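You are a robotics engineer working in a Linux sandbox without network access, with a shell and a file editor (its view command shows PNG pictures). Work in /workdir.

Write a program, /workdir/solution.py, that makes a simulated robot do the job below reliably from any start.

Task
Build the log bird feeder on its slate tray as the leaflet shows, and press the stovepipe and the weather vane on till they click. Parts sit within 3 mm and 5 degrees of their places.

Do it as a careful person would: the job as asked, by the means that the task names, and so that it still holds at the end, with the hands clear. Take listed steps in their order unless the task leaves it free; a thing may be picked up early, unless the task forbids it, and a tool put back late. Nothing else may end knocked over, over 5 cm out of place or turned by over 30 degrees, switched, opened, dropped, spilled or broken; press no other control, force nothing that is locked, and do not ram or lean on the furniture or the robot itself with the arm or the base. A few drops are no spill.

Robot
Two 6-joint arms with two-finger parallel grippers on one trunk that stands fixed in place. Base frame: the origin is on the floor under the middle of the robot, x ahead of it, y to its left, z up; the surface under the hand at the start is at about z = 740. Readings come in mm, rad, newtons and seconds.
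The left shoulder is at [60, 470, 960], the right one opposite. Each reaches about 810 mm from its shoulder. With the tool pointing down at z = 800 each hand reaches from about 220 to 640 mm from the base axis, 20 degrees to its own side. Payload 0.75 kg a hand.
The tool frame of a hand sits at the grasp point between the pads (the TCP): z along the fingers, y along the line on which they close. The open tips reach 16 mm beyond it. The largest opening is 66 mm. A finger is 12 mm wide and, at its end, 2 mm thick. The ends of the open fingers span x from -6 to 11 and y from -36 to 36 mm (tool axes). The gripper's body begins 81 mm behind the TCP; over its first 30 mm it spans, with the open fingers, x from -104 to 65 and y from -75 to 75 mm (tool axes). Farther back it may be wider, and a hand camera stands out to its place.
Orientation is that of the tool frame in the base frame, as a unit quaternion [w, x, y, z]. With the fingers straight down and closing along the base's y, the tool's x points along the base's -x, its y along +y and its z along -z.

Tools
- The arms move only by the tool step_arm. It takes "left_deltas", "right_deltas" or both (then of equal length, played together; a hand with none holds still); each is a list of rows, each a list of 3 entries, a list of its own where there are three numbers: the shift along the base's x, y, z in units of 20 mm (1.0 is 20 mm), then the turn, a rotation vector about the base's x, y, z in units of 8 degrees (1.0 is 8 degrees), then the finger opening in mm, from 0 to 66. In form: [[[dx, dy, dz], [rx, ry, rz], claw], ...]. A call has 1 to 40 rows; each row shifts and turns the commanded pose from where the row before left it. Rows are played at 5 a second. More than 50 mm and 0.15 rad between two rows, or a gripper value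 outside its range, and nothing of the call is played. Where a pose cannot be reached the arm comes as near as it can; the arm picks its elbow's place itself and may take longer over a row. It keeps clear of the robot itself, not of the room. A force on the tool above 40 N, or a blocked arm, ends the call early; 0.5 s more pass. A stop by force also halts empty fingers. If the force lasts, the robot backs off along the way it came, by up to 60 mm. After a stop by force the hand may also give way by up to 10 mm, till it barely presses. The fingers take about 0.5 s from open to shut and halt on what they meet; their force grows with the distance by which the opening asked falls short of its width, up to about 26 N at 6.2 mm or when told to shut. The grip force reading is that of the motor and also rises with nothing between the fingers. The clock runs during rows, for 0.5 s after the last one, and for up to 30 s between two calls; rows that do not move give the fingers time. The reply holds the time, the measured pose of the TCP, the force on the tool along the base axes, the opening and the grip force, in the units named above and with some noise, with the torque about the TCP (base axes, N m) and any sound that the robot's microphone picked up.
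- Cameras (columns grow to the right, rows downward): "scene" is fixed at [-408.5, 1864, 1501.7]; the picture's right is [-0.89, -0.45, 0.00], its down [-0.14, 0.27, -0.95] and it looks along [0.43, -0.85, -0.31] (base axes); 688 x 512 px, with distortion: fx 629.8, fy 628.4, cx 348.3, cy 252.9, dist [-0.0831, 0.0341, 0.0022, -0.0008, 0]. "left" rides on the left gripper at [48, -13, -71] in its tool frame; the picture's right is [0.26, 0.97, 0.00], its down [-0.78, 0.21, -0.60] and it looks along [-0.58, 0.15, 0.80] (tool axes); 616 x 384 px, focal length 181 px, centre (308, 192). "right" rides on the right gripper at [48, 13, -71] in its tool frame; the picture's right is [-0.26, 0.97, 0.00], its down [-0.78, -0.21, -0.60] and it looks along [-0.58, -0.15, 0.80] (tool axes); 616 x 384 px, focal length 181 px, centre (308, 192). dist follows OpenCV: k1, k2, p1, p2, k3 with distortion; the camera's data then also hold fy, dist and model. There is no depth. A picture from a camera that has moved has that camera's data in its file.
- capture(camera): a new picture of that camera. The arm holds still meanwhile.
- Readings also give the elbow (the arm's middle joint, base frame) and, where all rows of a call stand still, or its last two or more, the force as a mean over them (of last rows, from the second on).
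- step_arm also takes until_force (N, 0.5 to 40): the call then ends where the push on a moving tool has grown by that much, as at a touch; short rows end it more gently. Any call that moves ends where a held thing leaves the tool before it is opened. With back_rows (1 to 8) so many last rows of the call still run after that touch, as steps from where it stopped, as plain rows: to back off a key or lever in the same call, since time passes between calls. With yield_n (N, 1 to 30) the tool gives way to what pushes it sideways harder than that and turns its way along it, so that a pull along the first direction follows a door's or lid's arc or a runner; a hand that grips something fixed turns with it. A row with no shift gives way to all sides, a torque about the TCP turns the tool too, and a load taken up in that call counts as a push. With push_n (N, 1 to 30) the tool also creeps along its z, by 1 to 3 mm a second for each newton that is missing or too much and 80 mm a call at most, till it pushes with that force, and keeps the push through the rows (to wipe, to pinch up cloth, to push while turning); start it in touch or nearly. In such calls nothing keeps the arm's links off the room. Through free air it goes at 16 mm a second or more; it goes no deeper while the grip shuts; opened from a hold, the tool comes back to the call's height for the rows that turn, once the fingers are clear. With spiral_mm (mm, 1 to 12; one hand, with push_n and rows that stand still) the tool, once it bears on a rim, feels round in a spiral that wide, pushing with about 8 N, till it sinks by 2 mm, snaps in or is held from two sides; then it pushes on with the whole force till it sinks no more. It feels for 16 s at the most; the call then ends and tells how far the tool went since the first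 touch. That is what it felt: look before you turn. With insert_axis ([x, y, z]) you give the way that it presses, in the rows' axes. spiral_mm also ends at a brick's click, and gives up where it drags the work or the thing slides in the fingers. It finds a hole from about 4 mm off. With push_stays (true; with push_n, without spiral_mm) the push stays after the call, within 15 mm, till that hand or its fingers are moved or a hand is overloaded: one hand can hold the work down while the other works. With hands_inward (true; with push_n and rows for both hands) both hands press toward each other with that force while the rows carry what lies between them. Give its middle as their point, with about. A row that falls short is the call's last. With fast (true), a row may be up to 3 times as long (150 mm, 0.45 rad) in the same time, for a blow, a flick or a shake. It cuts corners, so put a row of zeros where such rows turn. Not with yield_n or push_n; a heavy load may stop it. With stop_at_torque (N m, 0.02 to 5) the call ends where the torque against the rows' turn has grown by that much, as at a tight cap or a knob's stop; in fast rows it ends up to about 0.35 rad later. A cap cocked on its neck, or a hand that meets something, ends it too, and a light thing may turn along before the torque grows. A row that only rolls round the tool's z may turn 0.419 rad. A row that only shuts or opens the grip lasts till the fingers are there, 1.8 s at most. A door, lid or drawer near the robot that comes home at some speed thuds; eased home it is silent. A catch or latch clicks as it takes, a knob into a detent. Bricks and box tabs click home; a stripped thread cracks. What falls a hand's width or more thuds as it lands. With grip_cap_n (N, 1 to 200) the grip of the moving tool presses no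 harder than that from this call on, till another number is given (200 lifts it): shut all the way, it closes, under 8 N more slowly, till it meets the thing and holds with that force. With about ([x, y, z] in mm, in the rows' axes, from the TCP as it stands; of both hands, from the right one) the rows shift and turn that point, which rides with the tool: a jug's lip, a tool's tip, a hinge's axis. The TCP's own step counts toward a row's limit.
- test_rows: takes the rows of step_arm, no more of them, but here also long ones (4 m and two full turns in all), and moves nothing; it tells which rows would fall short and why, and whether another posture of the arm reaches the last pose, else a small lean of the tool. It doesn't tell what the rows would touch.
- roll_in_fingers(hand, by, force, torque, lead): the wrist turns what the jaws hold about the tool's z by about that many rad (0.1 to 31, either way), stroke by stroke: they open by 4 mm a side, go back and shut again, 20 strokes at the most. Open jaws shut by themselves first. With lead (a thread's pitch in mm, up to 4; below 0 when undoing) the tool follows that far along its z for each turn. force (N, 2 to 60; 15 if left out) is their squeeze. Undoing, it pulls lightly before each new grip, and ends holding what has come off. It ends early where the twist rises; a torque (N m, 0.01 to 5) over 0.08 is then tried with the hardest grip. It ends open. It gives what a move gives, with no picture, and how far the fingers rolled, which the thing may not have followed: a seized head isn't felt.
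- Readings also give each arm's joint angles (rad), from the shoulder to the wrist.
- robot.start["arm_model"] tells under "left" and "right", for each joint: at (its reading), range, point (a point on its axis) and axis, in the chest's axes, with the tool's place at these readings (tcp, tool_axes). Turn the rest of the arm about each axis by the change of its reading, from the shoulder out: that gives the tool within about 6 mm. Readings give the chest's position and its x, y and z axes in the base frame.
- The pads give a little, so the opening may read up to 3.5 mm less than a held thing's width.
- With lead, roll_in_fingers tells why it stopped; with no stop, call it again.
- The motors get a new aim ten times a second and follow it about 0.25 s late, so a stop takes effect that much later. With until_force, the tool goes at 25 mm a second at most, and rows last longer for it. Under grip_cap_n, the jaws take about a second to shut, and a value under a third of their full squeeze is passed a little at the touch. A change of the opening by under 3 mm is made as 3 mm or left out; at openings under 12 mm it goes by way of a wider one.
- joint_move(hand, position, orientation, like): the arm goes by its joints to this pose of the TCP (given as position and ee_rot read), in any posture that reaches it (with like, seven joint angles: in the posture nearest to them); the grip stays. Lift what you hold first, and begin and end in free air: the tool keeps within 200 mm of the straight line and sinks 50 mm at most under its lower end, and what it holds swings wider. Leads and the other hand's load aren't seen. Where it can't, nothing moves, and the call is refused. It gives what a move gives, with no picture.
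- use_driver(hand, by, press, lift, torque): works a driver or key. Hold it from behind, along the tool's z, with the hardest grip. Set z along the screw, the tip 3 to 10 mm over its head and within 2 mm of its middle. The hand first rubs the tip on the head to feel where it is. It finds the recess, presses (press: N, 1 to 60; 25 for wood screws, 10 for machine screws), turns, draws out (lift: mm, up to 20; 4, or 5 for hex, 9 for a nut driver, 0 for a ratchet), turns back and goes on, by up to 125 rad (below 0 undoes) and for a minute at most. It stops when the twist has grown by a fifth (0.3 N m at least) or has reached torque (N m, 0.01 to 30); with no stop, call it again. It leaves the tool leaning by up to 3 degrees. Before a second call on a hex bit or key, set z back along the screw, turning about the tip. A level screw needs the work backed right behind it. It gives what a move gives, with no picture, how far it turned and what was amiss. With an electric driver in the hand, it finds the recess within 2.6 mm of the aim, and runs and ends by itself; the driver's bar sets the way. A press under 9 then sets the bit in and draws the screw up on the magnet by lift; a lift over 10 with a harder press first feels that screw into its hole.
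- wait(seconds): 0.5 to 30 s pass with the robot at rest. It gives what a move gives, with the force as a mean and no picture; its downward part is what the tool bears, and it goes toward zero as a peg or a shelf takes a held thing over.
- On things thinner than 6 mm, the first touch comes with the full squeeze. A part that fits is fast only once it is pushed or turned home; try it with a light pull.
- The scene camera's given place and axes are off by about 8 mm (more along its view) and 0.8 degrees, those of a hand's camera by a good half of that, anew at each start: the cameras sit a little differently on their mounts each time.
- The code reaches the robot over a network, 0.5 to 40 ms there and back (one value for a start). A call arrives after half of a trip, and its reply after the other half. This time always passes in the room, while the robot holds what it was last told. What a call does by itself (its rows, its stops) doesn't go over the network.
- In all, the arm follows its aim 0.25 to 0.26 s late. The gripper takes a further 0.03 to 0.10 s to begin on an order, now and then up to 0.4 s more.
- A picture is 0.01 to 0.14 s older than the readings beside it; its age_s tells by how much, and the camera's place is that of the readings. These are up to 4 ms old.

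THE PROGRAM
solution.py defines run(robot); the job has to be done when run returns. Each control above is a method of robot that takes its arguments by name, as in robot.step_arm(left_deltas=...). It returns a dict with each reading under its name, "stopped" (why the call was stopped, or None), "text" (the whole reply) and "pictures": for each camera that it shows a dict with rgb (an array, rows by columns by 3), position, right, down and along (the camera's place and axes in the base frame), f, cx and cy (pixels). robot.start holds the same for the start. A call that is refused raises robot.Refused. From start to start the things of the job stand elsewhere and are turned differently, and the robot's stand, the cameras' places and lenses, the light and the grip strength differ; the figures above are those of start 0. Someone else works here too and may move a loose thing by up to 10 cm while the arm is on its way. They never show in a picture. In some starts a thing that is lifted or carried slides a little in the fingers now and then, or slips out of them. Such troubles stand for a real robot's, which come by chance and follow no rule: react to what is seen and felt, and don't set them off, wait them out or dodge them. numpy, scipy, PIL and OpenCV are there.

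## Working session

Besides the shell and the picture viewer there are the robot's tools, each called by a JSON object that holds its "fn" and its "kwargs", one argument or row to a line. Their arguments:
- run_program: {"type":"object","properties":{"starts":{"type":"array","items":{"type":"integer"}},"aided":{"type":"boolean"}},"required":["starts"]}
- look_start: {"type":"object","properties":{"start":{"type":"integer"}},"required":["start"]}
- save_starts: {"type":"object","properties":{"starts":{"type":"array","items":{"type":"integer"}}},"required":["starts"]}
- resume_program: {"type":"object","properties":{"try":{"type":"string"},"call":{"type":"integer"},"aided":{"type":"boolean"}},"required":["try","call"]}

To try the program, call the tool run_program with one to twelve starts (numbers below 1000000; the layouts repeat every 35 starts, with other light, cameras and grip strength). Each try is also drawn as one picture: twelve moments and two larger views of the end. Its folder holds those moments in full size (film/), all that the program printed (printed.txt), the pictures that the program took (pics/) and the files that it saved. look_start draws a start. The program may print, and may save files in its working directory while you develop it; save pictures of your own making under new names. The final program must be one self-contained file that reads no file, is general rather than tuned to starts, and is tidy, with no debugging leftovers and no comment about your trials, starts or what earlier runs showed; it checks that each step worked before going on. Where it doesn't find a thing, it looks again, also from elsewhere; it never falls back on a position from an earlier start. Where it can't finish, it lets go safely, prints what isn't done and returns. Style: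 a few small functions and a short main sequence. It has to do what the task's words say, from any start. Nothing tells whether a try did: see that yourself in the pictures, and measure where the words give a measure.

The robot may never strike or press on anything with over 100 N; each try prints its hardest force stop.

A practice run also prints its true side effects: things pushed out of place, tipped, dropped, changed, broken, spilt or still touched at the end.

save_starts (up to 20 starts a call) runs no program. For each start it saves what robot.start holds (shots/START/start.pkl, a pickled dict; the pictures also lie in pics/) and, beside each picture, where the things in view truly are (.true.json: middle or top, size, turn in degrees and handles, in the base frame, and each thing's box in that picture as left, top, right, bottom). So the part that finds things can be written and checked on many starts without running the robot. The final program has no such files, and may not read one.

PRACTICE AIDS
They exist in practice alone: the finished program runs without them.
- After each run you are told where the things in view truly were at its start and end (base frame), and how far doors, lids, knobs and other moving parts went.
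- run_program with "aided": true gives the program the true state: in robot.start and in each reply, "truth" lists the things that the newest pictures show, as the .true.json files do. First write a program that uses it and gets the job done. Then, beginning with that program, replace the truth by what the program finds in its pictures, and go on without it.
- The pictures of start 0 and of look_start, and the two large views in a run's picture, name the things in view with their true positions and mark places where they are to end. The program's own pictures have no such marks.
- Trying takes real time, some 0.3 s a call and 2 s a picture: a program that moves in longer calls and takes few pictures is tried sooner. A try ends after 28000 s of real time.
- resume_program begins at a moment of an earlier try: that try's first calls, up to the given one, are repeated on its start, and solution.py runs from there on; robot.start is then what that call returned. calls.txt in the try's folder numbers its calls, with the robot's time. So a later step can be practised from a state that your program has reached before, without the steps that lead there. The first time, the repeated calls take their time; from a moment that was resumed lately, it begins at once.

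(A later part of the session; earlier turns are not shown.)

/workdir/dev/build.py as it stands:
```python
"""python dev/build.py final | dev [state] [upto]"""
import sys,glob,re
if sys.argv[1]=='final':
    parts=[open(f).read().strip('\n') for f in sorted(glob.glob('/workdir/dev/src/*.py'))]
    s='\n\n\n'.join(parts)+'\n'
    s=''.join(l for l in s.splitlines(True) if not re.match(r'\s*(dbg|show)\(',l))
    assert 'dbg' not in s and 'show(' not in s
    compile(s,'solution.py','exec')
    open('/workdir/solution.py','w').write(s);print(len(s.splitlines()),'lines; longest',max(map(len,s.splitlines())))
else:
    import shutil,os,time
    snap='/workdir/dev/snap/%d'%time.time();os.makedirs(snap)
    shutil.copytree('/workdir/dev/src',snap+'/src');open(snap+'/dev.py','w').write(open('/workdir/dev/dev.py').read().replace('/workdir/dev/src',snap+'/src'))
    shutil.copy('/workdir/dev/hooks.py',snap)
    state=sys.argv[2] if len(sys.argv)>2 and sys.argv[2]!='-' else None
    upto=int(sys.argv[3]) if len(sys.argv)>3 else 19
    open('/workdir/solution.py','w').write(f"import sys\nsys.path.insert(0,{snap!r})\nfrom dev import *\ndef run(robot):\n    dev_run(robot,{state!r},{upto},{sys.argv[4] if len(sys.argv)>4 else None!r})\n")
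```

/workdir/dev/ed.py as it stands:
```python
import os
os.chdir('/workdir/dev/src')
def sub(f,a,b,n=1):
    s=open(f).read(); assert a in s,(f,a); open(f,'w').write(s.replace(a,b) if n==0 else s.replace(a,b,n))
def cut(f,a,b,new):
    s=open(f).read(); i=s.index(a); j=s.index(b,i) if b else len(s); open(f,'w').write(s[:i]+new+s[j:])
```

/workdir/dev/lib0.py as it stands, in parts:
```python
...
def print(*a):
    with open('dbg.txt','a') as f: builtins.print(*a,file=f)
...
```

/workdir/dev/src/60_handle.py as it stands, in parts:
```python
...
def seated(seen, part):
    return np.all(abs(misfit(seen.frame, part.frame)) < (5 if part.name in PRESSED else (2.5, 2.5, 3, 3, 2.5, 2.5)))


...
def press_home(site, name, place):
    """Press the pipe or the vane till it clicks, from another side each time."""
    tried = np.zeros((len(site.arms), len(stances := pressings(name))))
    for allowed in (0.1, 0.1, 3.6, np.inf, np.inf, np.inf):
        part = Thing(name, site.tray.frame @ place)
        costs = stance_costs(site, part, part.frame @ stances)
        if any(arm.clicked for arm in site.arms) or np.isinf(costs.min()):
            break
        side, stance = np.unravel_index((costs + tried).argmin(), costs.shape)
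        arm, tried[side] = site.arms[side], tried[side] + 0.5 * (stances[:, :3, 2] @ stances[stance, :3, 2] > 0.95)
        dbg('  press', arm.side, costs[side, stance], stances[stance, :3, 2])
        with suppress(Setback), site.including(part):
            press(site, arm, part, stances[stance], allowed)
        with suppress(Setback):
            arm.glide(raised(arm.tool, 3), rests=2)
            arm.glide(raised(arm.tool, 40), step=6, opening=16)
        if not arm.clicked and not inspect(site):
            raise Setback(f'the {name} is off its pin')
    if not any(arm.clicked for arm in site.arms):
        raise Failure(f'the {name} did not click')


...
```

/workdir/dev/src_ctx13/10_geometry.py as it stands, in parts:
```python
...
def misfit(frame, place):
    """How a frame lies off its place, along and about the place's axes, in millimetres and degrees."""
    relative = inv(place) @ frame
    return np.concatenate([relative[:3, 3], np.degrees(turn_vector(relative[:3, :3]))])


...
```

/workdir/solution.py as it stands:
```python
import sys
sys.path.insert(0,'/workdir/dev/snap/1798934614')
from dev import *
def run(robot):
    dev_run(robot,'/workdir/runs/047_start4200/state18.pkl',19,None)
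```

```bash
cd /workdir/dev && cat > e_.py <<'EOF'
from ed import *
sub('60_handle.py', "for allowed in (0.1, 0.1, 3.6, np.inf, np.inf, np.inf):", "for allowed in (3, 3, 3.5, 3.5, np.inf, np.inf, np.inf):")
sub('60_handle.py', "    return np.all(abs(misfit(seen.frame, part.frame)) < (5 if part.name in PRESSED else (2.5, 2.5, 3, 3, 2.5, 2.5)))",
"""    \"\"\"Whether a part is seen in its seat; one that is yet to be pressed may be some way from it.\"\"\"
    limits = (5, 5, 5, 5, 5, 12) if part.name in PRESSED else (2.5, 2.5, 3, 3, 2.5, 2.5)
    return np.all(abs(misfit(seen.frame, part.frame)) < limits)""")
EOF
python e_.py && cd .. && python dev/build.py final && awk 'length>130' solution.py; sed -n 1,140p solution.py
```

```text
1874 lines; longest 132
            print(f'The {part.name}', f'sits {shift:.1f} mm and {twist:.1f} degrees off.' if quality > 0.3 else 'is not seen well.')
from collections import Counter
from contextlib import contextmanager, suppress
from functools import cache, cached_property
from itertools import product
from operator import itemgetter

import cv2
import numpy as np
from numpy.linalg import inv, norm
from scipy.ndimage import distance_transform_edt, maximum_filter1d
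from scipy.optimize import least_squares
from scipy.spatial import ConvexHull
from scipy.spatial.transform import Rotation

TABLE = 740.0
FOREGROUND = 250  # the depth of the table before the middle of the tray
merit = itemgetter(0)

# Ranges of log(red / green), log(blue / green) and log(green), each relative to the table's colour.
COLOURS = {
    'table': [(-0.08, 0.06), (-0.08, 0.10), (-1.6, 0.8)],
    'pine': [(0.15, 0.55), (-0.70, -0.18), (-1.6, 0.5)],
    'walnut': [(0.15, 0.50), (-0.30, 0.02), (-2.0, 0.0)],
    'grain': [(0.03, 0.25), (-0.50, -0.10), (-1.8, 0.0)],
    'birch': [(-0.08, 0.06), (-0.12, 0.10), (-0.8, 1.0)],
    'slate': [(-0.22, -0.06), (0.10, 0.28), (-1.8, 0.0)],
    'red': [(0.45, 1.30), (-0.20, 0.18), (-2.2, -0.1)],
    'green': [(-0.80, -0.22), (-0.25, 0.15), (-2.2, 0.1)],
    'brass': [(-0.05, 0.45), (-1.30, -0.15), (-1.8, 0.9)],
    'copper': [(0.28, 1.00), (-1.20, -0.25), (-1.8, 0.6)],
    'black': [(-0.25, 0.05), (-0.02, 0.32), (-3.5, -0.6)],
    'iron': [(-0.25, 0.30), (-0.15, 0.32), (-3.5, -0.6)],
    'ink': [(-0.40, 0.60), (-0.60, 0.25), (-3.0, -0.4)],
    'hole': [(-0.20, 0.80), (-0.90, 0.25), (-4.0, -0.45)],
    'finger': [(-0.25, 0.15), (-0.10, 0.35), (-3.5, -0.4)],
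}
MATERIAL = {name: index for index, name in enumerate(COLOURS)}
PALETTE = np.array(list(COLOURS.values()), np.float32)


# ---------------------------------------------------------------- poses

X, Y, Z = np.eye(3)
DOWNWARD = np.diag([-1.0, 1.0, -1.0])


def pose(position=(0, 0, 0), rotation=np.eye(3)):
    result = np.eye(4)
    result[:3, :3], result[:3, 3] = rotation, position
    return result


def turn(vector):
    """The rotation matrix of a rotation vector."""
    return cv2.Rodrigues(np.array(vector, float))[0]


def spin(axis, degrees):
    return turn(axis * np.radians(degrees))


def turn_vector(rotation):
    return Rotation.from_matrix(rotation).as_rotvec()


def shifted(frame, offset):
    return pose(offset) @ frame


def raised(frame, height):
    return shifted(frame, (0, 0, height))


def moved(frame, points):
    return points @ frame[:3, :3].T + frame[:3, 3]


def unit(vectors):
    return vectors / (norm(vectors, axis=-1, keepdims=True) + 1e-12)


def between(start, end, step):
    """Poses on the straight way from start to end, about step millimetres apart; a radian counts as 150."""
    shift, twist = end[:3, 3] - start[:3, 3], turn_vector(end[:3, :3] @ start[:3, :3].T)
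    shares = np.linspace(0, 1, int(max(norm(shift), 150 * norm(twist)) / step) + 2)[1:]
    return np.array([pose(start[:3, 3] + share * shift, turn(share * twist) @ start[:3, :3]) for share in shares])


def misfit(frame, place):
    """How a frame lies off its place, along and about the place's axes, in millimetres and degrees."""
    relative = inv(place) @ frame
    return np.concatenate([relative[:3, 3], np.degrees(turn_vector(relative[:3, :3]))])


def heading(frame):
    """The direction of a frame's x axis on the table, in degrees."""
    return np.degrees(np.arctan2(frame[1, 0], frame[0, 0]))


# ---------------------------------------------------------------- shapes

class Shape:
    """A rigid thing made of convex solids, each given as (material, corner points)."""

    def __init__(self, solids):
        self.materials = np.array([MATERIAL[name] for name, _ in solids])
        self.corners = np.vstack([points for _, points in solids])
        self.middles = np.array([np.mean(points, axis=0) for _, points in solids])
        planes, ends, sides, owners, first = [], [], [], [], 0
        for index, (_, points) in enumerate(solids):
            hull = ConvexHull(points)
            planes.append(np.unique(hull.equations.round(5) + 0.0, axis=0))
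            normals = hull.equations[:, :3]
            for face, corner in np.argwhere(hull.neighbors > np.arange(len(normals))[:, None]):
                pair = normals[[face, hull.neighbors[face, corner]]]
                if pair[0] @ pair[1] < 0.9999:
                    ends.append(first + np.delete(hull.simplices[face], corner))
                    sides.append(pair)
                    owners.append(index)
            first += len(points)
        self.ends, self.sides, self.owners = np.array(ends), np.array(sides), np.array(owners)
        self.planes = np.vstack(planes).astype(np.float32)
        self.starts = np.cumsum([0] + [len(group) for group in planes[:-1]])
        self.low, self.high = self.corners.min(axis=0), self.corners.max(axis=0)
        self.filling = np.vstack([lattice(*zip(points.min(axis=0), points.max(axis=0)), 25) for _, points in solids])

    def hit(self, eye, rays):
        """How far along each ray from the eye the shape is met, and the material there."""
        depth, material = np.full(len(rays), np.inf), np.zeros(len(rays), int)
        with np.errstate(all='ignore'):
            slabs = (np.array([self.low, self.high]) - eye)[:, None] / rays
            near = slabs.min(axis=0).max(axis=1) <= slabs.max(axis=0).min(axis=1)
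            if near.any():
                slope = rays[near].astype(np.float32) @ self.planes[:, :3].T
                reach = -(self.planes @ np.append(eye, 1).astype(np.float32)) / slope
                enter = np.maximum.reduceat(np.where(slope < 0, reach, -np.inf), self.starts, axis=1)
                leave = np.minimum.reduceat(np.where(slope >= 0, reach, np.inf), self.starts, axis=1)
                enter[(enter > leave) | (enter < 0)] = np.inf
                depth[near], material[near] = enter.min(axis=1), self.materials[enter.argmin(axis=1)]
        return depth, material * np.isfinite(depth)
```

```bash
cd /workdir/dev && cat > e_.py <<'EOF'
from ed import *
sub('70_main.py', """            print(f'The {part.name}', f'sits {shift:.1f} mm and {twist:.1f} degrees off.' if quality > 0.3 else 'is not seen well.')
""", """            verdict = f'sits {shift:.1f} mm and {twist:.1f} degrees off' if quality > 0.3 else 'is not seen well'
            print(f'The {part.name} {verdict}.')
""")
EOF
python e_.py && cd .. && python dev/build.py final && cp solution.py dev/final_b.py; python -m pyflakes solution.py 2>&1 | head
```

```text
1875 lines; longest 130
python3.13: No module named pyflakes
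```

{"fn": "run_program", "kwargs": {
  "starts": [7112,7113,7114,7115,7116,7117,7118,7119]
}}

```text
start 7112: the program ran to its end; ended at 1393 s after 622 calls; force stops 0; side effects: none; picture: runs/051_start7112/film.png
truly, at the start (base frame, mm): birch perch middle [474.0, -222.0, 746.0], turned -90.0 degrees; birch perch middle [392.0, -21.0, 746.0], turned -90.0 degrees; long log middle [317.0, 362.0, 752.0], turned -75.0 degrees; long log middle [418.0, 386.0, 752.0], turned -84.0 degrees; short log middle [311.0, 184.0, 752.0], turned -79.0 degrees; short log middle [379.0, 175.0, 752.0], turned -103.0 degrees; long log middle [492.0, 483.0, 752.0], turned 96.0 degrees; long log middle [524.0, 205.0, 752.0], turned 110.0 degrees; short log middle [458.0, 219.0, 752.0], turned -93.0 degrees; short log middle [719.0, 352.0, 752.0], turned 94.0 degrees; long log middle [651.0, 334.0, 752.0], turned 93.0 degrees; long log middle [547.0, 426.0, 752.0], turned 93.0 degrees; short log middle [316.0, -6.0, 752.0], turned -77.0 degrees; short log middle [631.0, 191.0, 752.0], turned -93.0 degrees; red gable middle [519.0, -221.0, 789.0], turned -92.0 degrees; green gable middle [565.0, -200.0, 789.0], turned -93.0 degrees
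truly, at the end (base frame, mm): birch perch middle [505.0, 94.0, 776.0], turned -180.0 degrees; birch perch middle [505.0, -92.0, 776.0], turned 0.0 degrees; long log middle [469.0, 1.0, 789.0], turned 90.0 degrees; long log middle [539.0, 1.0, 813.0], turned -90.0 degrees; short log middle [504.0, 46.0, 778.0], turned -180.0 degrees; short log middle [506.0, -44.0, 801.0], turned 180.0 degrees; long log middle [540.0, 1.0, 766.0], turned 89.0 degrees; long log middle [470.0, 1.0, 766.0], turned 90.0 degrees; short log middle [505.0, 45.0, 801.0], turned 0.0 degrees; short log middle [506.0, 45.0, 825.0], turned -179.0 degrees; long log middle [469.0, 1.0, 813.0], turned 90.0 degrees; long log middle [540.0, 1.0, 789.0], turned 90.0 degrees; short log middle [506.0, -44.0, 778.0], turned 180.0 degrees; short log middle [506.0, -44.0, 825.0], turned 0.0 degrees; red gable middle [470.0, 0.0, 875.0], turned -89.0 degrees; green gable middle [541.0, 1.0, 875.0], turned -90.0 degrees
The roof sits 1.0 mm and 0.8 degrees off.
The pipe sits 0.2 mm and 0.4 degrees off.
The vane sits 0.8 mm and 0.5 degrees off.

start 7113: the program ran to its end; ended at 1196 s after 573 calls; force stops 0; side effects: none; picture: runs/051_start7113/film.png
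truly, at the start (base frame, mm): birch perch middle [282.0, -121.0, 746.0], turned -113.0 degrees; birch perch middle [306.0, 150.0, 746.0], turned 7.0 degrees; long log middle [260.0, 449.0, 752.0], turned -89.0 degrees; long log middle [334.0, 469.0, 752.0], turned -89.0 degrees; short log middle [239.0, 285.0, 752.0], turned -86.0 degrees; short log middle [291.0, 273.0, 752.0], turned -100.0 degrees; long log middle [384.0, 415.0, 752.0], turned -89.0 degrees; long log middle [438.0, 448.0, 752.0], turned 96.0 degrees; short log middle [408.0, 253.0, 752.0], turned -73.0 degrees; short log middle [471.0, 232.0, 752.0], turned 89.0 degrees; long log middle [519.0, 428.0, 752.0], turned -93.0 degrees; long log middle [694.0, 412.0, 752.0], turned 83.0 degrees; short log middle [591.0, 102.0, 752.0], turned 80.0 degrees; short log middle [579.0, 211.0, 752.0], turned 178.0 degrees; red gable middle [446.0, -207.0, 789.0], turned -88.0 degrees; green gable middle [509.0, -154.0, 789.0], turned -88.0 degrees
truly, at the end (base frame, mm): birch perch middle [455.0, -43.0, 776.0], turned -180.0 degrees; birch perch middle [455.0, 143.0, 776.0], turned 0.0 degrees; long log middle [490.0, 51.0, 813.0], turned 90.0 degrees; long log middle [420.0, 50.0, 789.0], turned -90.0 degrees; short log middle [456.0, 6.0, 825.0], turned 0.0 degrees; short log middle [455.0, 5.0, 801.0], turned 179.0 degrees; long log middle [490.0, 50.0, 789.0], turned 90.0 degrees; long log middle [490.0, 51.0, 766.0], turned 90.0 degrees; short log middle [455.0, 95.0, 778.0], turned 179.0 degrees; short log middle [454.0, 95.0, 801.0], turned 0.0 degrees; long log middle [419.0, 50.0, 766.0], turned -90.0 degrees; long log middle [420.0, 51.0, 813.0], turned 90.0 degrees; short log middle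 [456.0, 95.0, 825.0], turned 179.0 degrees; short log middle [455.0, 4.0, 778.0], turned 180.0 degrees; red gable middle [420.0, 50.0, 875.0], turned -90.0 degrees; green gable middle [490.0, 50.0, 875.0], turned -89.0 degrees
The roof sits 0.4 mm and 0.6 degrees off.
The pipe sits 0.5 mm and 0.2 degrees off.
The vane sits 0.7 mm and 0.6 degrees off.

start 7114: the program ran to its end; ended at 1450 s after 673 calls; force stops 0; side effects: none; picture: runs/051_start7114/film.png
truly, at the start (base frame, mm): birch perch middle [273.0, -122.0, 746.0], turned -100.0 degrees; birch perch middle [317.0, -159.0, 746.0], turned -88.0 degrees; long log middle [257.0, 261.0, 752.0], turned 73.0 degrees; long log middle [327.0, 307.0, 752.0], turned -86.0 degrees; short log middle [253.0, 114.0, 752.0], turned -98.0 degrees; short log middle [392.0, 133.0, 752.0], turned -89.0 degrees; long log middle [385.0, 282.0, 752.0], turned -79.0 degrees; long log middle [448.0, 248.0, 752.0], turned -87.0 degrees; short log middle [300.0, 1.0, 752.0], turned -21.0 degrees; short log middle [433.0, 106.0, 752.0], turned -89.0 degrees; long log middle [559.0, 192.0, 752.0], turned -173.0 degrees; long log middle [640.0, 370.0, 752.0], turned -125.0 degrees; short log middle [543.0, 80.0, 752.0], turned -64.0 degrees; short log middle [614.0, -73.0, 752.0], turned -91.0 degrees; red gable middle [507.0, -318.0, 789.0], turned -102.0 degrees; green gable middle [605.0, -301.0, 789.0], turned -88.0 degrees
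truly, at the end (base frame, mm): birch perch middle [456.0, -7.0, 776.0], turned 0.0 degrees; birch perch middle [455.0, -194.0, 776.0], turned 180.0 degrees; long log middle [421.0, -102.0, 813.0], turned 90.0 degrees; short log middle [456.0, -56.0, 778.0], turned 180.0 degrees; short log middle [456.0, -146.0, 801.0], turned 180.0 degrees; long log middle [421.0, -102.0, 766.0], turned -90.0 degrees; short log middle [456.0, -146.0, 778.0], turned -180.0 degrees; short log middle [456.0, -56.0, 801.0], turned 0.0 degrees; long log middle [421.0, -101.0, 789.0], turned 90.0 degrees; short log middle [456.0, -146.0, 825.0], turned 180.0 degrees; short log middle [456.0, -55.0, 825.0], turned -180.0 degrees; red gable middle [421.0, -102.0, 875.0], turned -90.0 degrees; shingled roof middle [457.0, -102.0, 882.0], turned -90.0 degrees; stovepipe middle [491.0, -102.0, 936.0], turned -168.0 degrees; fish weather vane middle [421.0, -102.0, 938.0], turned -89.0 degrees
The roof sits 0.6 mm and 0.4 degrees off.
The pipe sits 1.5 mm and 0.3 degrees off.
The vane sits 0.6 mm and 1.2 degrees off.

start 7115: the program ran to its end; ended at 1219 s after 572 calls; force stops 0; side effects: none; picture: runs/051_start7115/film.png
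truly, at the start (base frame, mm): birch perch middle [311.0, -148.0, 746.0], turned 1.0 degrees; birch perch middle [586.0, -78.0, 746.0], turned 94.0 degrees; long log middle [253.0, 333.0, 752.0], turned -74.0 degrees; long log middle [322.0, 391.0, 752.0], turned -83.0 degrees; short log middle [286.0, -46.0, 752.0], turned 79.0 degrees; short log middle [341.0, 160.0, 752.0], turned 91.0 degrees; long log middle [502.0, 371.0, 752.0], turned -94.0 degrees; long log middle [389.0, 359.0, 752.0], turned -95.0 degrees; short log middle [294.0, 191.0, 752.0], turned -91.0 degrees; short log middle [397.0, 202.0, 752.0], turned -77.0 degrees; long log middle [559.0, 379.0, 752.0], turned 89.0 degrees; long log middle [763.0, 288.0, 752.0], turned 57.0 degrees; short log middle [465.0, 195.0, 752.0], turned -89.0 degrees; short log middle [587.0, 179.0, 752.0], turned -36.0 degrees; red gable middle [530.0, -227.0, 789.0], turned -85.0 degrees; green gable middle [630.0, -141.0, 789.0], turned -92.0 degrees
truly, at the end (base frame, mm): birch perch middle [455.0, -93.0, 776.0], turned 0.0 degrees; birch perch middle [455.0, 92.0, 776.0], turned 180.0 degrees; long log middle [491.0, -1.0, 813.0], turned 90.0 degrees; long log middle [421.0, 0.0, 789.0], turned 90.0 degrees; short log middle [455.0, -44.0, 778.0], turned 0.0 degrees; short log middle [454.0, 45.0, 778.0], turned 0.0 degrees; long log middle [490.0, 1.0, 766.0], turned -90.0 degrees; long log middle [419.0, 0.0, 766.0], turned 90.0 degrees; short log middle [456.0, -46.0, 801.0], turned -180.0 degrees; short log middle [456.0, 44.0, 801.0], turned -180.0 degrees; long log middle [491.0, 0.0, 789.0], turned 90.0 degrees; long log middle [421.0, -1.0, 813.0], turned 90.0 degrees; short log middle [456.0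, -46.0, 825.0], turned 0.0 degrees; short log middle [456.0, 44.0, 825.0], turned 0.0 degrees; red gable middle [421.0, -1.0, 875.0], turned 90.0 degrees; green gable middle [491.0, -1.0, 875.0], turned -90.0 degrees
The roof sits 0.4 mm and 0.6 degrees off.
The pipe sits 0.6 mm and 0.5 degrees off.
The vane sits 0.4 mm and 0.5 degrees off.

start 7116: the program ran to its end; ended at 1478 s after 683 calls; force stops 0; side effects: none; picture: runs/051_start7116/film.png
truly, at the start (base frame, mm): birch perch middle [352.0, -39.0, 746.0], turned -23.0 degrees; birch perch middle [651.0, -74.0, 746.0], turned 97.0 degrees; long log middle [428.0, 533.0, 752.0], turned 106.0 degrees; long log middle [380.0, 372.0, 752.0], turned -88.0 degrees; short log middle [315.0, 315.0, 752.0], turned -74.0 degrees; short log middle [356.0, 175.0, 752.0], turned 14.0 degrees; long log middle [437.0, 378.0, 752.0], turned -81.0 degrees; long log middle [497.0, 370.0, 752.0], turned -98.0 degrees; short log middle [316.0, 71.0, 752.0], turned 101.0 degrees; short log middle [425.0, 250.0, 752.0], turned -13.0 degrees; long log middle [554.0, 404.0, 752.0], turned -87.0 degrees; long log middle [615.0, 375.0, 752.0], turned -93.0 degrees; short log middle [703.0, 374.0, 752.0], turned -89.0 degrees; short log middle [551.0, 205.0, 752.0], turned -81.0 degrees; red gable middle [509.0, -254.0, 789.0], turned -96.0 degrees; green gable middle [559.0, -223.0, 789.0], turned -87.0 degrees
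truly, at the end (base frame, mm): birch perch middle [504.0, -94.0, 776.0], turned 0.0 degrees; birch perch middle [505.0, 93.0, 776.0], turned 0.0 degrees; long log middle [540.0, -1.0, 789.0], turned 90.0 degrees; long log middle [539.0, 0.0, 813.0], turned -90.0 degrees; short log middle [504.0, -46.0, 825.0], turned 0.0 degrees; short log middle [504.0, -45.0, 801.0], turned 0.0 degrees; long log middle [470.0, -1.0, 789.0], turned -91.0 degrees; long log middle [469.0, 0.0, 766.0], turned -90.0 degrees; short log middle [505.0, -46.0, 778.0], turned 0.0 degrees; short log middle [504.0, 45.0, 801.0], turned 180.0 degrees; long log middle [540.0, 0.0, 766.0], turned -90.0 degrees; long log middle [469.0, -1.0, 813.0], turned -90.0 degrees; short log middle [504.0, 45.0, 825.0], turned 180.0 degrees; short log middle [505.0, 44.0, 778.0], turned 0.0 degrees; red gable middle [469.0, -1.0, 875.0], turned 90.0 degrees; green gable middle [539.0, -2.0, 875.0], turned -90.0 degrees
The roof sits 0.5 mm and 0.5 degrees off.
The pipe sits 0.4 mm and 0.4 degrees off.
The vane sits 0.5 mm and 0.3 degrees off.

start 7117: the program ran to its end; ended at 1371 s after 645 calls; force stops 0; side effects: none; picture: runs/051_start7117/film.png
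truly, at the start (base frame, mm): birch perch middle [300.0, -16.0, 746.0], turned -106.0 degrees; birch perch middle [363.0, -3.0, 746.0], turned 100.0 degrees; long log middle [326.0, 370.0, 752.0], turned -99.0 degrees; long log middle [379.0, 414.0, 752.0], turned -93.0 degrees; short log middle [327.0, 169.0, 752.0], turned -95.0 degrees; short log middle [382.0, 211.0, 752.0], turned -102.0 degrees; long log middle [427.0, 376.0, 752.0], turned -88.0 degrees; long log middle [479.0, 344.0, 752.0], turned -91.0 degrees; short log middle [434.0, 205.0, 752.0], turned -89.0 degrees; short log middle [524.0, 165.0, 752.0], turned 144.0 degrees; long log middle [534.0, 366.0, 752.0], turned -88.0 degrees; long log middle [720.0, 285.0, 752.0], turned 154.0 degrees; short log middle [559.0, 244.0, 752.0], turned -178.0 degrees; short log middle [640.0, 396.0, 752.0], turned -117.0 degrees; red gable middle [529.0, -193.0, 789.0], turned -89.0 degrees; green gable middle [572.0, -260.0, 789.0], turned -88.0 degrees
truly, at the end (base frame, mm): birch perch middle [505.0, -93.0, 776.0], turned 180.0 degrees; birch perch middle [505.0, 93.0, 776.0], turned -180.0 degrees; long log middle [471.0, 1.0, 789.0], turned 89.0 degrees; long log middle [542.0, 0.0, 813.0], turned -90.0 degrees; short log middle [507.0, -44.0, 778.0], turned 180.0 degrees; short log middle [507.0, 46.0, 778.0], turned 0.0 degrees; long log middle [471.0, 1.0, 766.0], turned 90.0 degrees; long log middle [542.0, 0.0, 766.0], turned -90.0 degrees; short log middle [506.0, -45.0, 801.0], turned -1.0 degrees; short log middle [507.0, 46.0, 825.0], turned 180.0 degrees; long log middle [542.0, 0.0, 789.0], turned -90.0 degrees; long log middle [472.0, 0.0, 813.0], turned 90.0 degrees; short log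 middle [507.0, 46.0, 801.0], turned 179.0 degrees; short log middle [507.0, -44.0, 825.0], turned 0.0 degrees; red gable middle [471.0, 0.0, 875.0], turned -90.0 degrees; green gable middle [541.0, -1.0, 875.0], turned -90.0 degrees
The roof sits 0.5 mm and 1.0 degrees off.
The pipe sits 0.4 mm and 0.3 degrees off.
The vane sits 0.5 mm and 1.0 degrees off.

start 7118: the program ran to its end; ended at 1280 s after 580 calls; force stops 0; side effects: none; picture: runs/051_start7118/film.png
truly, at the start (base frame, mm): birch perch middle [262.0, 134.0, 746.0], turned 103.0 degrees; birch perch middle [328.0, 217.0, 746.0], turned -112.0 degrees; long log middle [248.0, 597.0, 752.0], turned 101.0 degrees; long log middle [319.0, 533.0, 752.0], turned -104.0 degrees; short log middle [252.0, 299.0, 752.0], turned -89.0 degrees; short log middle [319.0, 352.0, 752.0], turned -113.0 degrees; long log middle [390.0, 507.0, 752.0], turned -89.0 degrees; long log middle [443.0, 542.0, 752.0], turned -99.0 degrees; short log middle [417.0, 359.0, 752.0], turned -83.0 degrees; short log middle [685.0, 489.0, 752.0], turned 9.0 degrees; long log middle [504.0, 542.0, 752.0], turned -87.0 degrees; long log middle [553.0, 540.0, 752.0], turned -85.0 degrees; short log middle [621.0, 230.0, 752.0], turned 66.0 degrees; short log middle [556.0, 363.0, 752.0], turned -108.0 degrees; red gable middle [473.0, -55.0, 789.0], turned -111.0 degrees; green gable middle [587.0, 9.0, 789.0], turned -105.0 degrees
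truly, at the end (base frame, mm): birch perch middle [455.0, 243.0, 776.0], turned 180.0 degrees; birch perch middle [454.0, 57.0, 776.0], turned 179.0 degrees; long log middle [419.0, 151.0, 789.0], turned 90.0 degrees; long log middle [490.0, 151.0, 789.0], turned -90.0 degrees; short log middle [454.0, 106.0, 825.0], turned -180.0 degrees; short log middle [454.0, 105.0, 801.0], turned 180.0 degrees; long log middle [490.0, 151.0, 766.0], turned 90.0 degrees; long log middle [420.0, 151.0, 766.0], turned -90.0 degrees; short log middle [456.0, 104.0, 778.0], turned -180.0 degrees; short log middle [454.0, 196.0, 801.0], turned 180.0 degrees; long log middle [489.0, 151.0, 813.0], turned -90.0 degrees; long log middle [419.0, 151.0, 813.0], turned -90.0 degrees; short log middle [454.0, 196.0, 825.0], turned 0.0 degrees; short log middle [455.0, 196.0, 778.0], turned 180.0 degrees; red gable middle [421.0, 151.0, 875.0], turned -90.0 degrees; green gable middle [490.0, 151.0, 875.0], turned -90.0 degrees
The roof sits 0.7 mm and 0.6 degrees off.
The pipe sits 0.5 mm and 0.3 degrees off.
The vane sits 0.5 mm and 1.1 degrees off.

start 7119: the program ran to its end; ended at 1306 s after 645 calls; force stops 0; side effects: none; picture: runs/051_start7119/film.png
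truly, at the start (base frame, mm): birch perch middle [260.0, -176.0, 746.0], turned -57.0 degrees; birch perch middle [263.0, -40.0, 746.0], turned -109.0 degrees; long log middle [274.0, 268.0, 752.0], turned -88.0 degrees; long log middle [419.0, 414.0, 752.0], turned -129.0 degrees; short log middle [251.0, 126.0, 752.0], turned -98.0 degrees; short log middle [314.0, 121.0, 752.0], turned -76.0 degrees; long log middle [376.0, 270.0, 752.0], turned -72.0 degrees; long log middle [474.0, 266.0, 752.0], turned -89.0 degrees; short log middle [386.0, 98.0, 752.0], turned -89.0 degrees; short log middle [435.0, 83.0, 752.0], turned -86.0 degrees; long log middle [575.0, 202.0, 752.0], turned 85.0 degrees; long log middle [680.0, 306.0, 752.0], turned 99.0 degrees; short log middle [504.0, 82.0, 752.0], turned -98.0 degrees; short log middle [580.0, -68.0, 752.0], turned 113.0 degrees; red gable middle [481.0, -354.0, 789.0], turned -84.0 degrees; green gable middle [573.0, -301.0, 789.0], turned -118.0 degrees
truly, at the end (base frame, mm): birch perch middle [454.0, -191.0, 776.0], turned 0.0 degrees; birch perch middle [454.0, -5.0, 776.0], turned 0.0 degrees; long log middle [419.0, -98.0, 789.0], turned 90.0 degrees; long log middle [419.0, -98.0, 766.0], turned -90.0 degrees; short log middle [455.0, -143.0, 801.0], turned -180.0 degrees; short log middle [455.0, -143.0, 778.0], turned -180.0 degrees; short log middle [455.0, -53.0, 778.0], turned -179.0 degrees; short log middle [453.0, -52.0, 801.0], turned 0.0 degrees; long log middle [420.0, -98.0, 813.0], turned 90.0 degrees; short log middle [455.0, -143.0, 825.0], turned -179.0 degrees; short log middle [455.0, -52.0, 825.0], turned -180.0 degrees; red gable middle [420.0, -99.0, 875.0], turned -90.0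 degrees; green gable middle [490.0, -98.0, 875.0], turned -90.0 degrees; shingled roof middle [456.0, -99.0, 882.0], turned -89.0 degrees; stovepipe middle [490.0, -98.0, 936.0], turned 161.0 degrees; fish weather vane middle [420.0, -100.0, 938.0], turned -89.0 degrees
The roof sits 0.6 mm and 0.7 degrees off.
The pipe sits 0.6 mm and 0.7 degrees off.
The vane sits 0.6 mm and 0.9 degrees off.
```

```bash
cd /workdir; cmp solution.py dev/final_b.py && echo same; cat dev/ends.py; python dev/ends.py 051; for d in runs/051_*; do echo $d; cat $d/printed.txt | head -5; grep -ci "click\|snap" $d/calls.txt; done; ls runs/051_start7112; tail -3 runs/051_start7112/calls.txt | cut -c1-300
```

```text
same
import sys,glob,cv2,numpy as np,os
ims=[]
for d in sorted(glob.glob(f'/workdir/runs/{sys.argv[1]}_*')):
    a=cv2.imread(sorted(glob.glob(d+'/film/*.png'))[-1]);h,w=a.shape[:2]
    a=cv2.resize(a[int(.3*h):int(.62*h),int(.38*w):int(.62*w)],(330,330),interpolation=cv2.INTER_CUBIC)
    f=max(glob.glob(d+'/pics/*.png'),key=lambda f:int(os.path.basename(f).split('_')[0]))
    b=cv2.resize(cv2.imread(f)[20:260,168:448][::-1,::-1],(385,330),interpolation=cv2.INTER_CUBIC)
    im=np.clip(np.hstack([a*1.6,b*1.2]),0,255).astype(np.uint8);cv2.putText(im,d.split('start')[-1],(5,18),0,.55,(0,255,255),1,cv2.LINE_AA);ims.append(im)
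while len(ims)%2: ims.append(ims[0]*0)
cv2.imwrite('/tmp/a.png',np.vstack([np.hstack(ims[i:i+2]) for i in range(0,len(ims),2)]))
runs/051_start7112
The roof sits 1.0 mm and 0.8 degrees off.
The pipe sits 0.2 mm and 0.4 degrees off.
The vane sits 0.8 mm and 0.5 degrees off.
0
runs/051_start7113
The roof sits 0.4 mm and 0.6 degrees off.
The pipe sits 0.5 mm and 0.2 degrees off.
The vane sits 0.7 mm and 0.6 degrees off.
0
runs/051_start7114
The roof sits 0.6 mm and 0.4 degrees off.
The pipe sits 1.5 mm and 0.3 degrees off.
The vane sits 0.6 mm and 1.2 degrees off.
0
runs/051_start7115
The roof sits 0.4 mm and 0.6 degrees off.
The pipe sits 0.6 mm and 0.5 degrees off.
The vane sits 0.4 mm and 0.5 degrees off.
0
runs/051_start7116
The roof sits 0.5 mm and 0.5 degrees off.
The pipe sits 0.4 mm and 0.4 degrees off.
The vane sits 0.5 mm and 0.3 degrees off.
0
runs/051_start7117
The roof sits 0.5 mm and 1.0 degrees off.
The pipe sits 0.4 mm and 0.3 degrees off.
The vane sits 0.5 mm and 1.0 degrees off.
0
runs/051_start7118
The roof sits 0.7 mm and 0.6 degrees off.
The pipe sits 0.5 mm and 0.3 degrees off.
The vane sits 0.5 mm and 1.1 degrees off.
0
runs/051_start7119
The roof sits 0.6 mm and 0.7 degrees off.
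The pipe sits 0.6 mm and 0.7 degrees off.
The vane sits 0.6 mm and 0.9 degrees off.
0
calls.txt
film
film.png
pics
printed.txt
solution.py
620 1387.5 s step_arm
621 1387.5 s capture
622 1392.9 s step_arm
```

View /tmp/a.png

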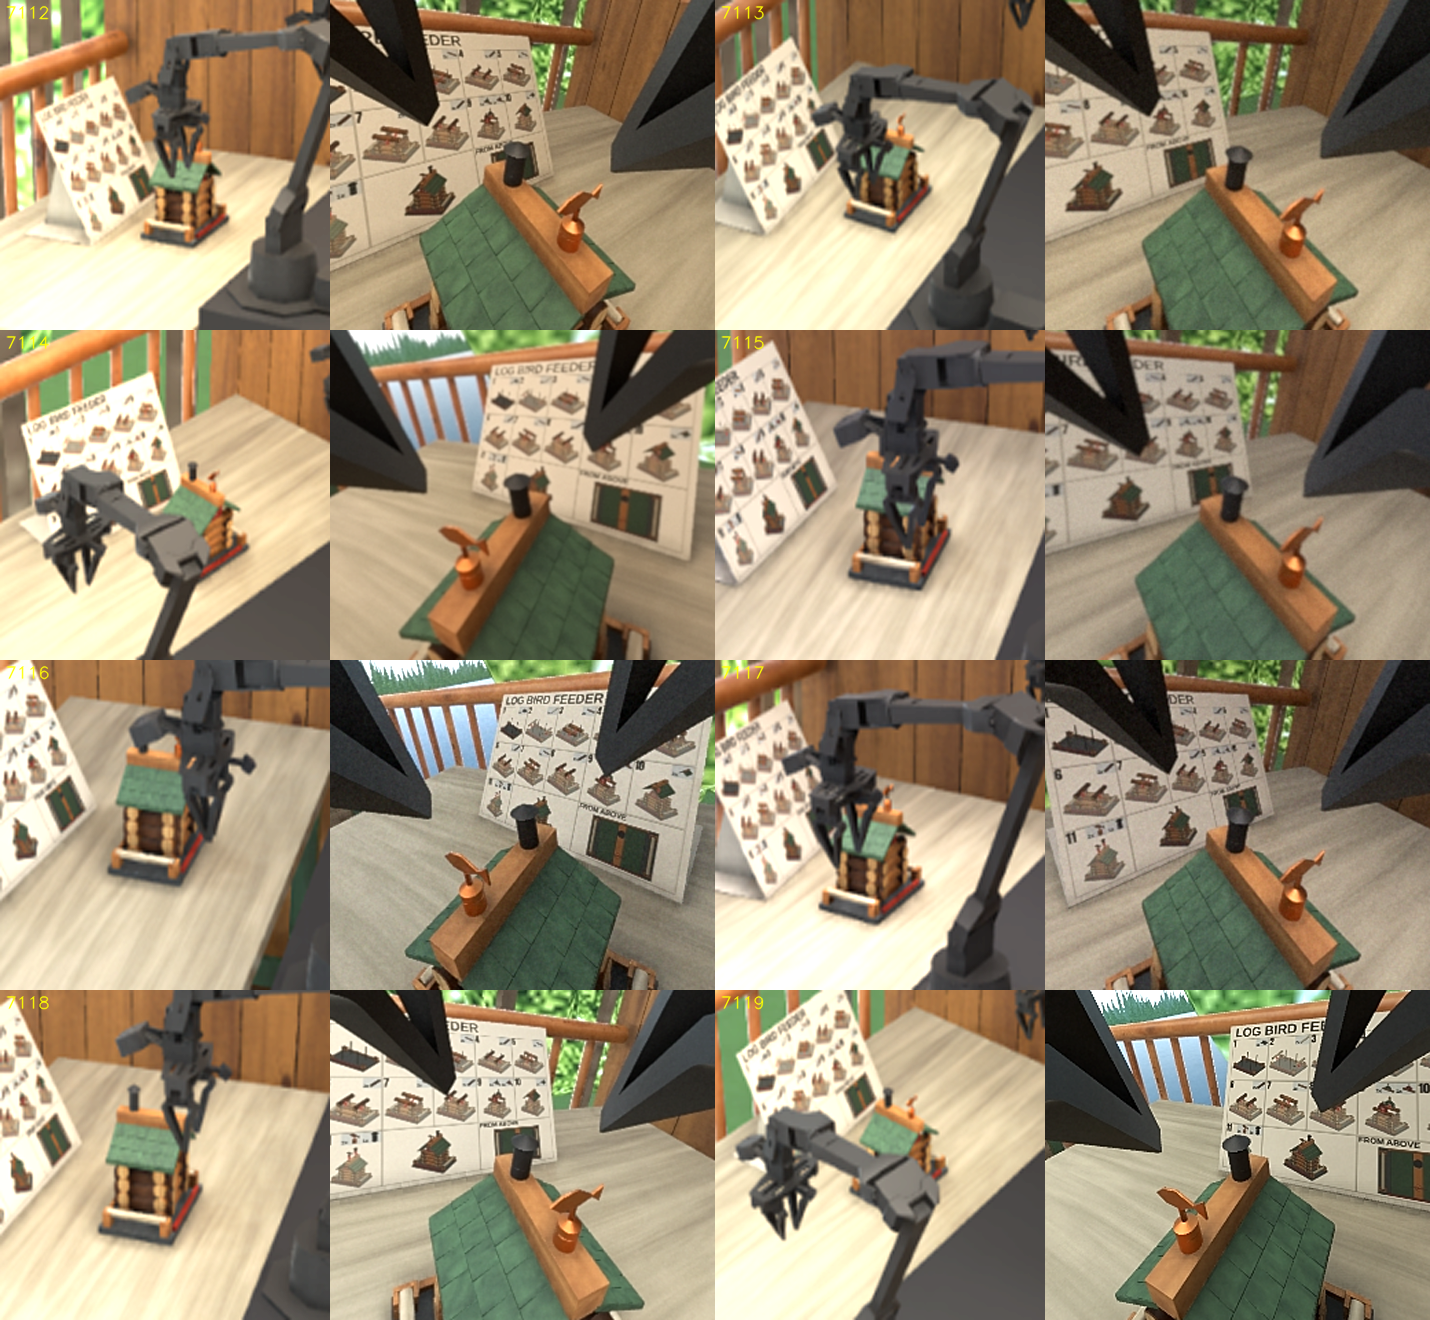

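```bash
cd /workdir; cmp solution.py dev/final_b.py && echo same; sed -n 60,101p dev/src/15_parts.py
```

```text
same

SHAPES = {name: Shape(solids) for name, solids in {
    'tray': tray_solids(),
    'leaflet': leaflet_solids(),
    'perch': [('birch', rod([(-58, 5.3), (-57.3, 6), (57.3, 6), (58, 5.3)], 2, 16))],
    'long log': log_solids('pine', 45),
    'short log': log_solids('walnut', 35),
    'red gable': gable_solids('red', 3),
    'green gable': gable_solids('green', 5),
    'roof': roof_solids(),
    'vane': vane_solids(),
    'pipe': pipe_solids(),
}.items()}

KIT = Counter({'leaflet': 1, 'roof': 1, 'red gable': 1, 'green gable': 1, 'long log': 6, 'short log': 6, 'perch': 2,
               'pipe': 1, 'vane': 1})
REVERSIBLE = 'perch', 'long log', 'short log', 'red gable', 'green gable'
PINNED = {'long log': 45, 'short log': 35, 'red gable': 45, 'green gable': 45, 'roof': 35}  # from the middle to each hole
PRESSED = 'pipe', 'vane'
RESTS = {name: [np.eye(3)] for name in SHAPES}
RESTS['pipe'] = [spin(Y, 83)]
RESTS['red gable'] = RESTS['green gable'] = [np.eye(3), spin(X, 95.3)]
RESTS['vane'] += [spin(X, 90) @ spin(Z, roll) for roll in (0, 180, -16, 16, 164, 196)]


def leaflet_steps():
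    """The parts in the leaflet's order, each with its place on the tray and how far it slides down into it."""
    for y in both(93):
        yield 'perch', pose((0, y, 22)), 8.5
    for z in (12, 36, 60):
        for x in both(-35):
            yield 'long log', pose((x, 0, z), spin(Z, 90)), 99.3 - z
        for y in both(45):
            yield 'short log', pose((0, y, z + 12)), 87.3 - z
    yield 'green gable', pose((35, 0, 84), spin(Z, 90)), 15.3
    yield 'red gable', pose((-35, 0, 84), spin(Z, 90)), 15.3
    yield 'roof', pose((0, 0, 161)), 32
    yield 'pipe', pose((35, 0, 161)), 10
    yield 'vane', pose((-35, 0, 161), spin(Z, 90)), 10


STEPS = list(leaflet_steps())
```

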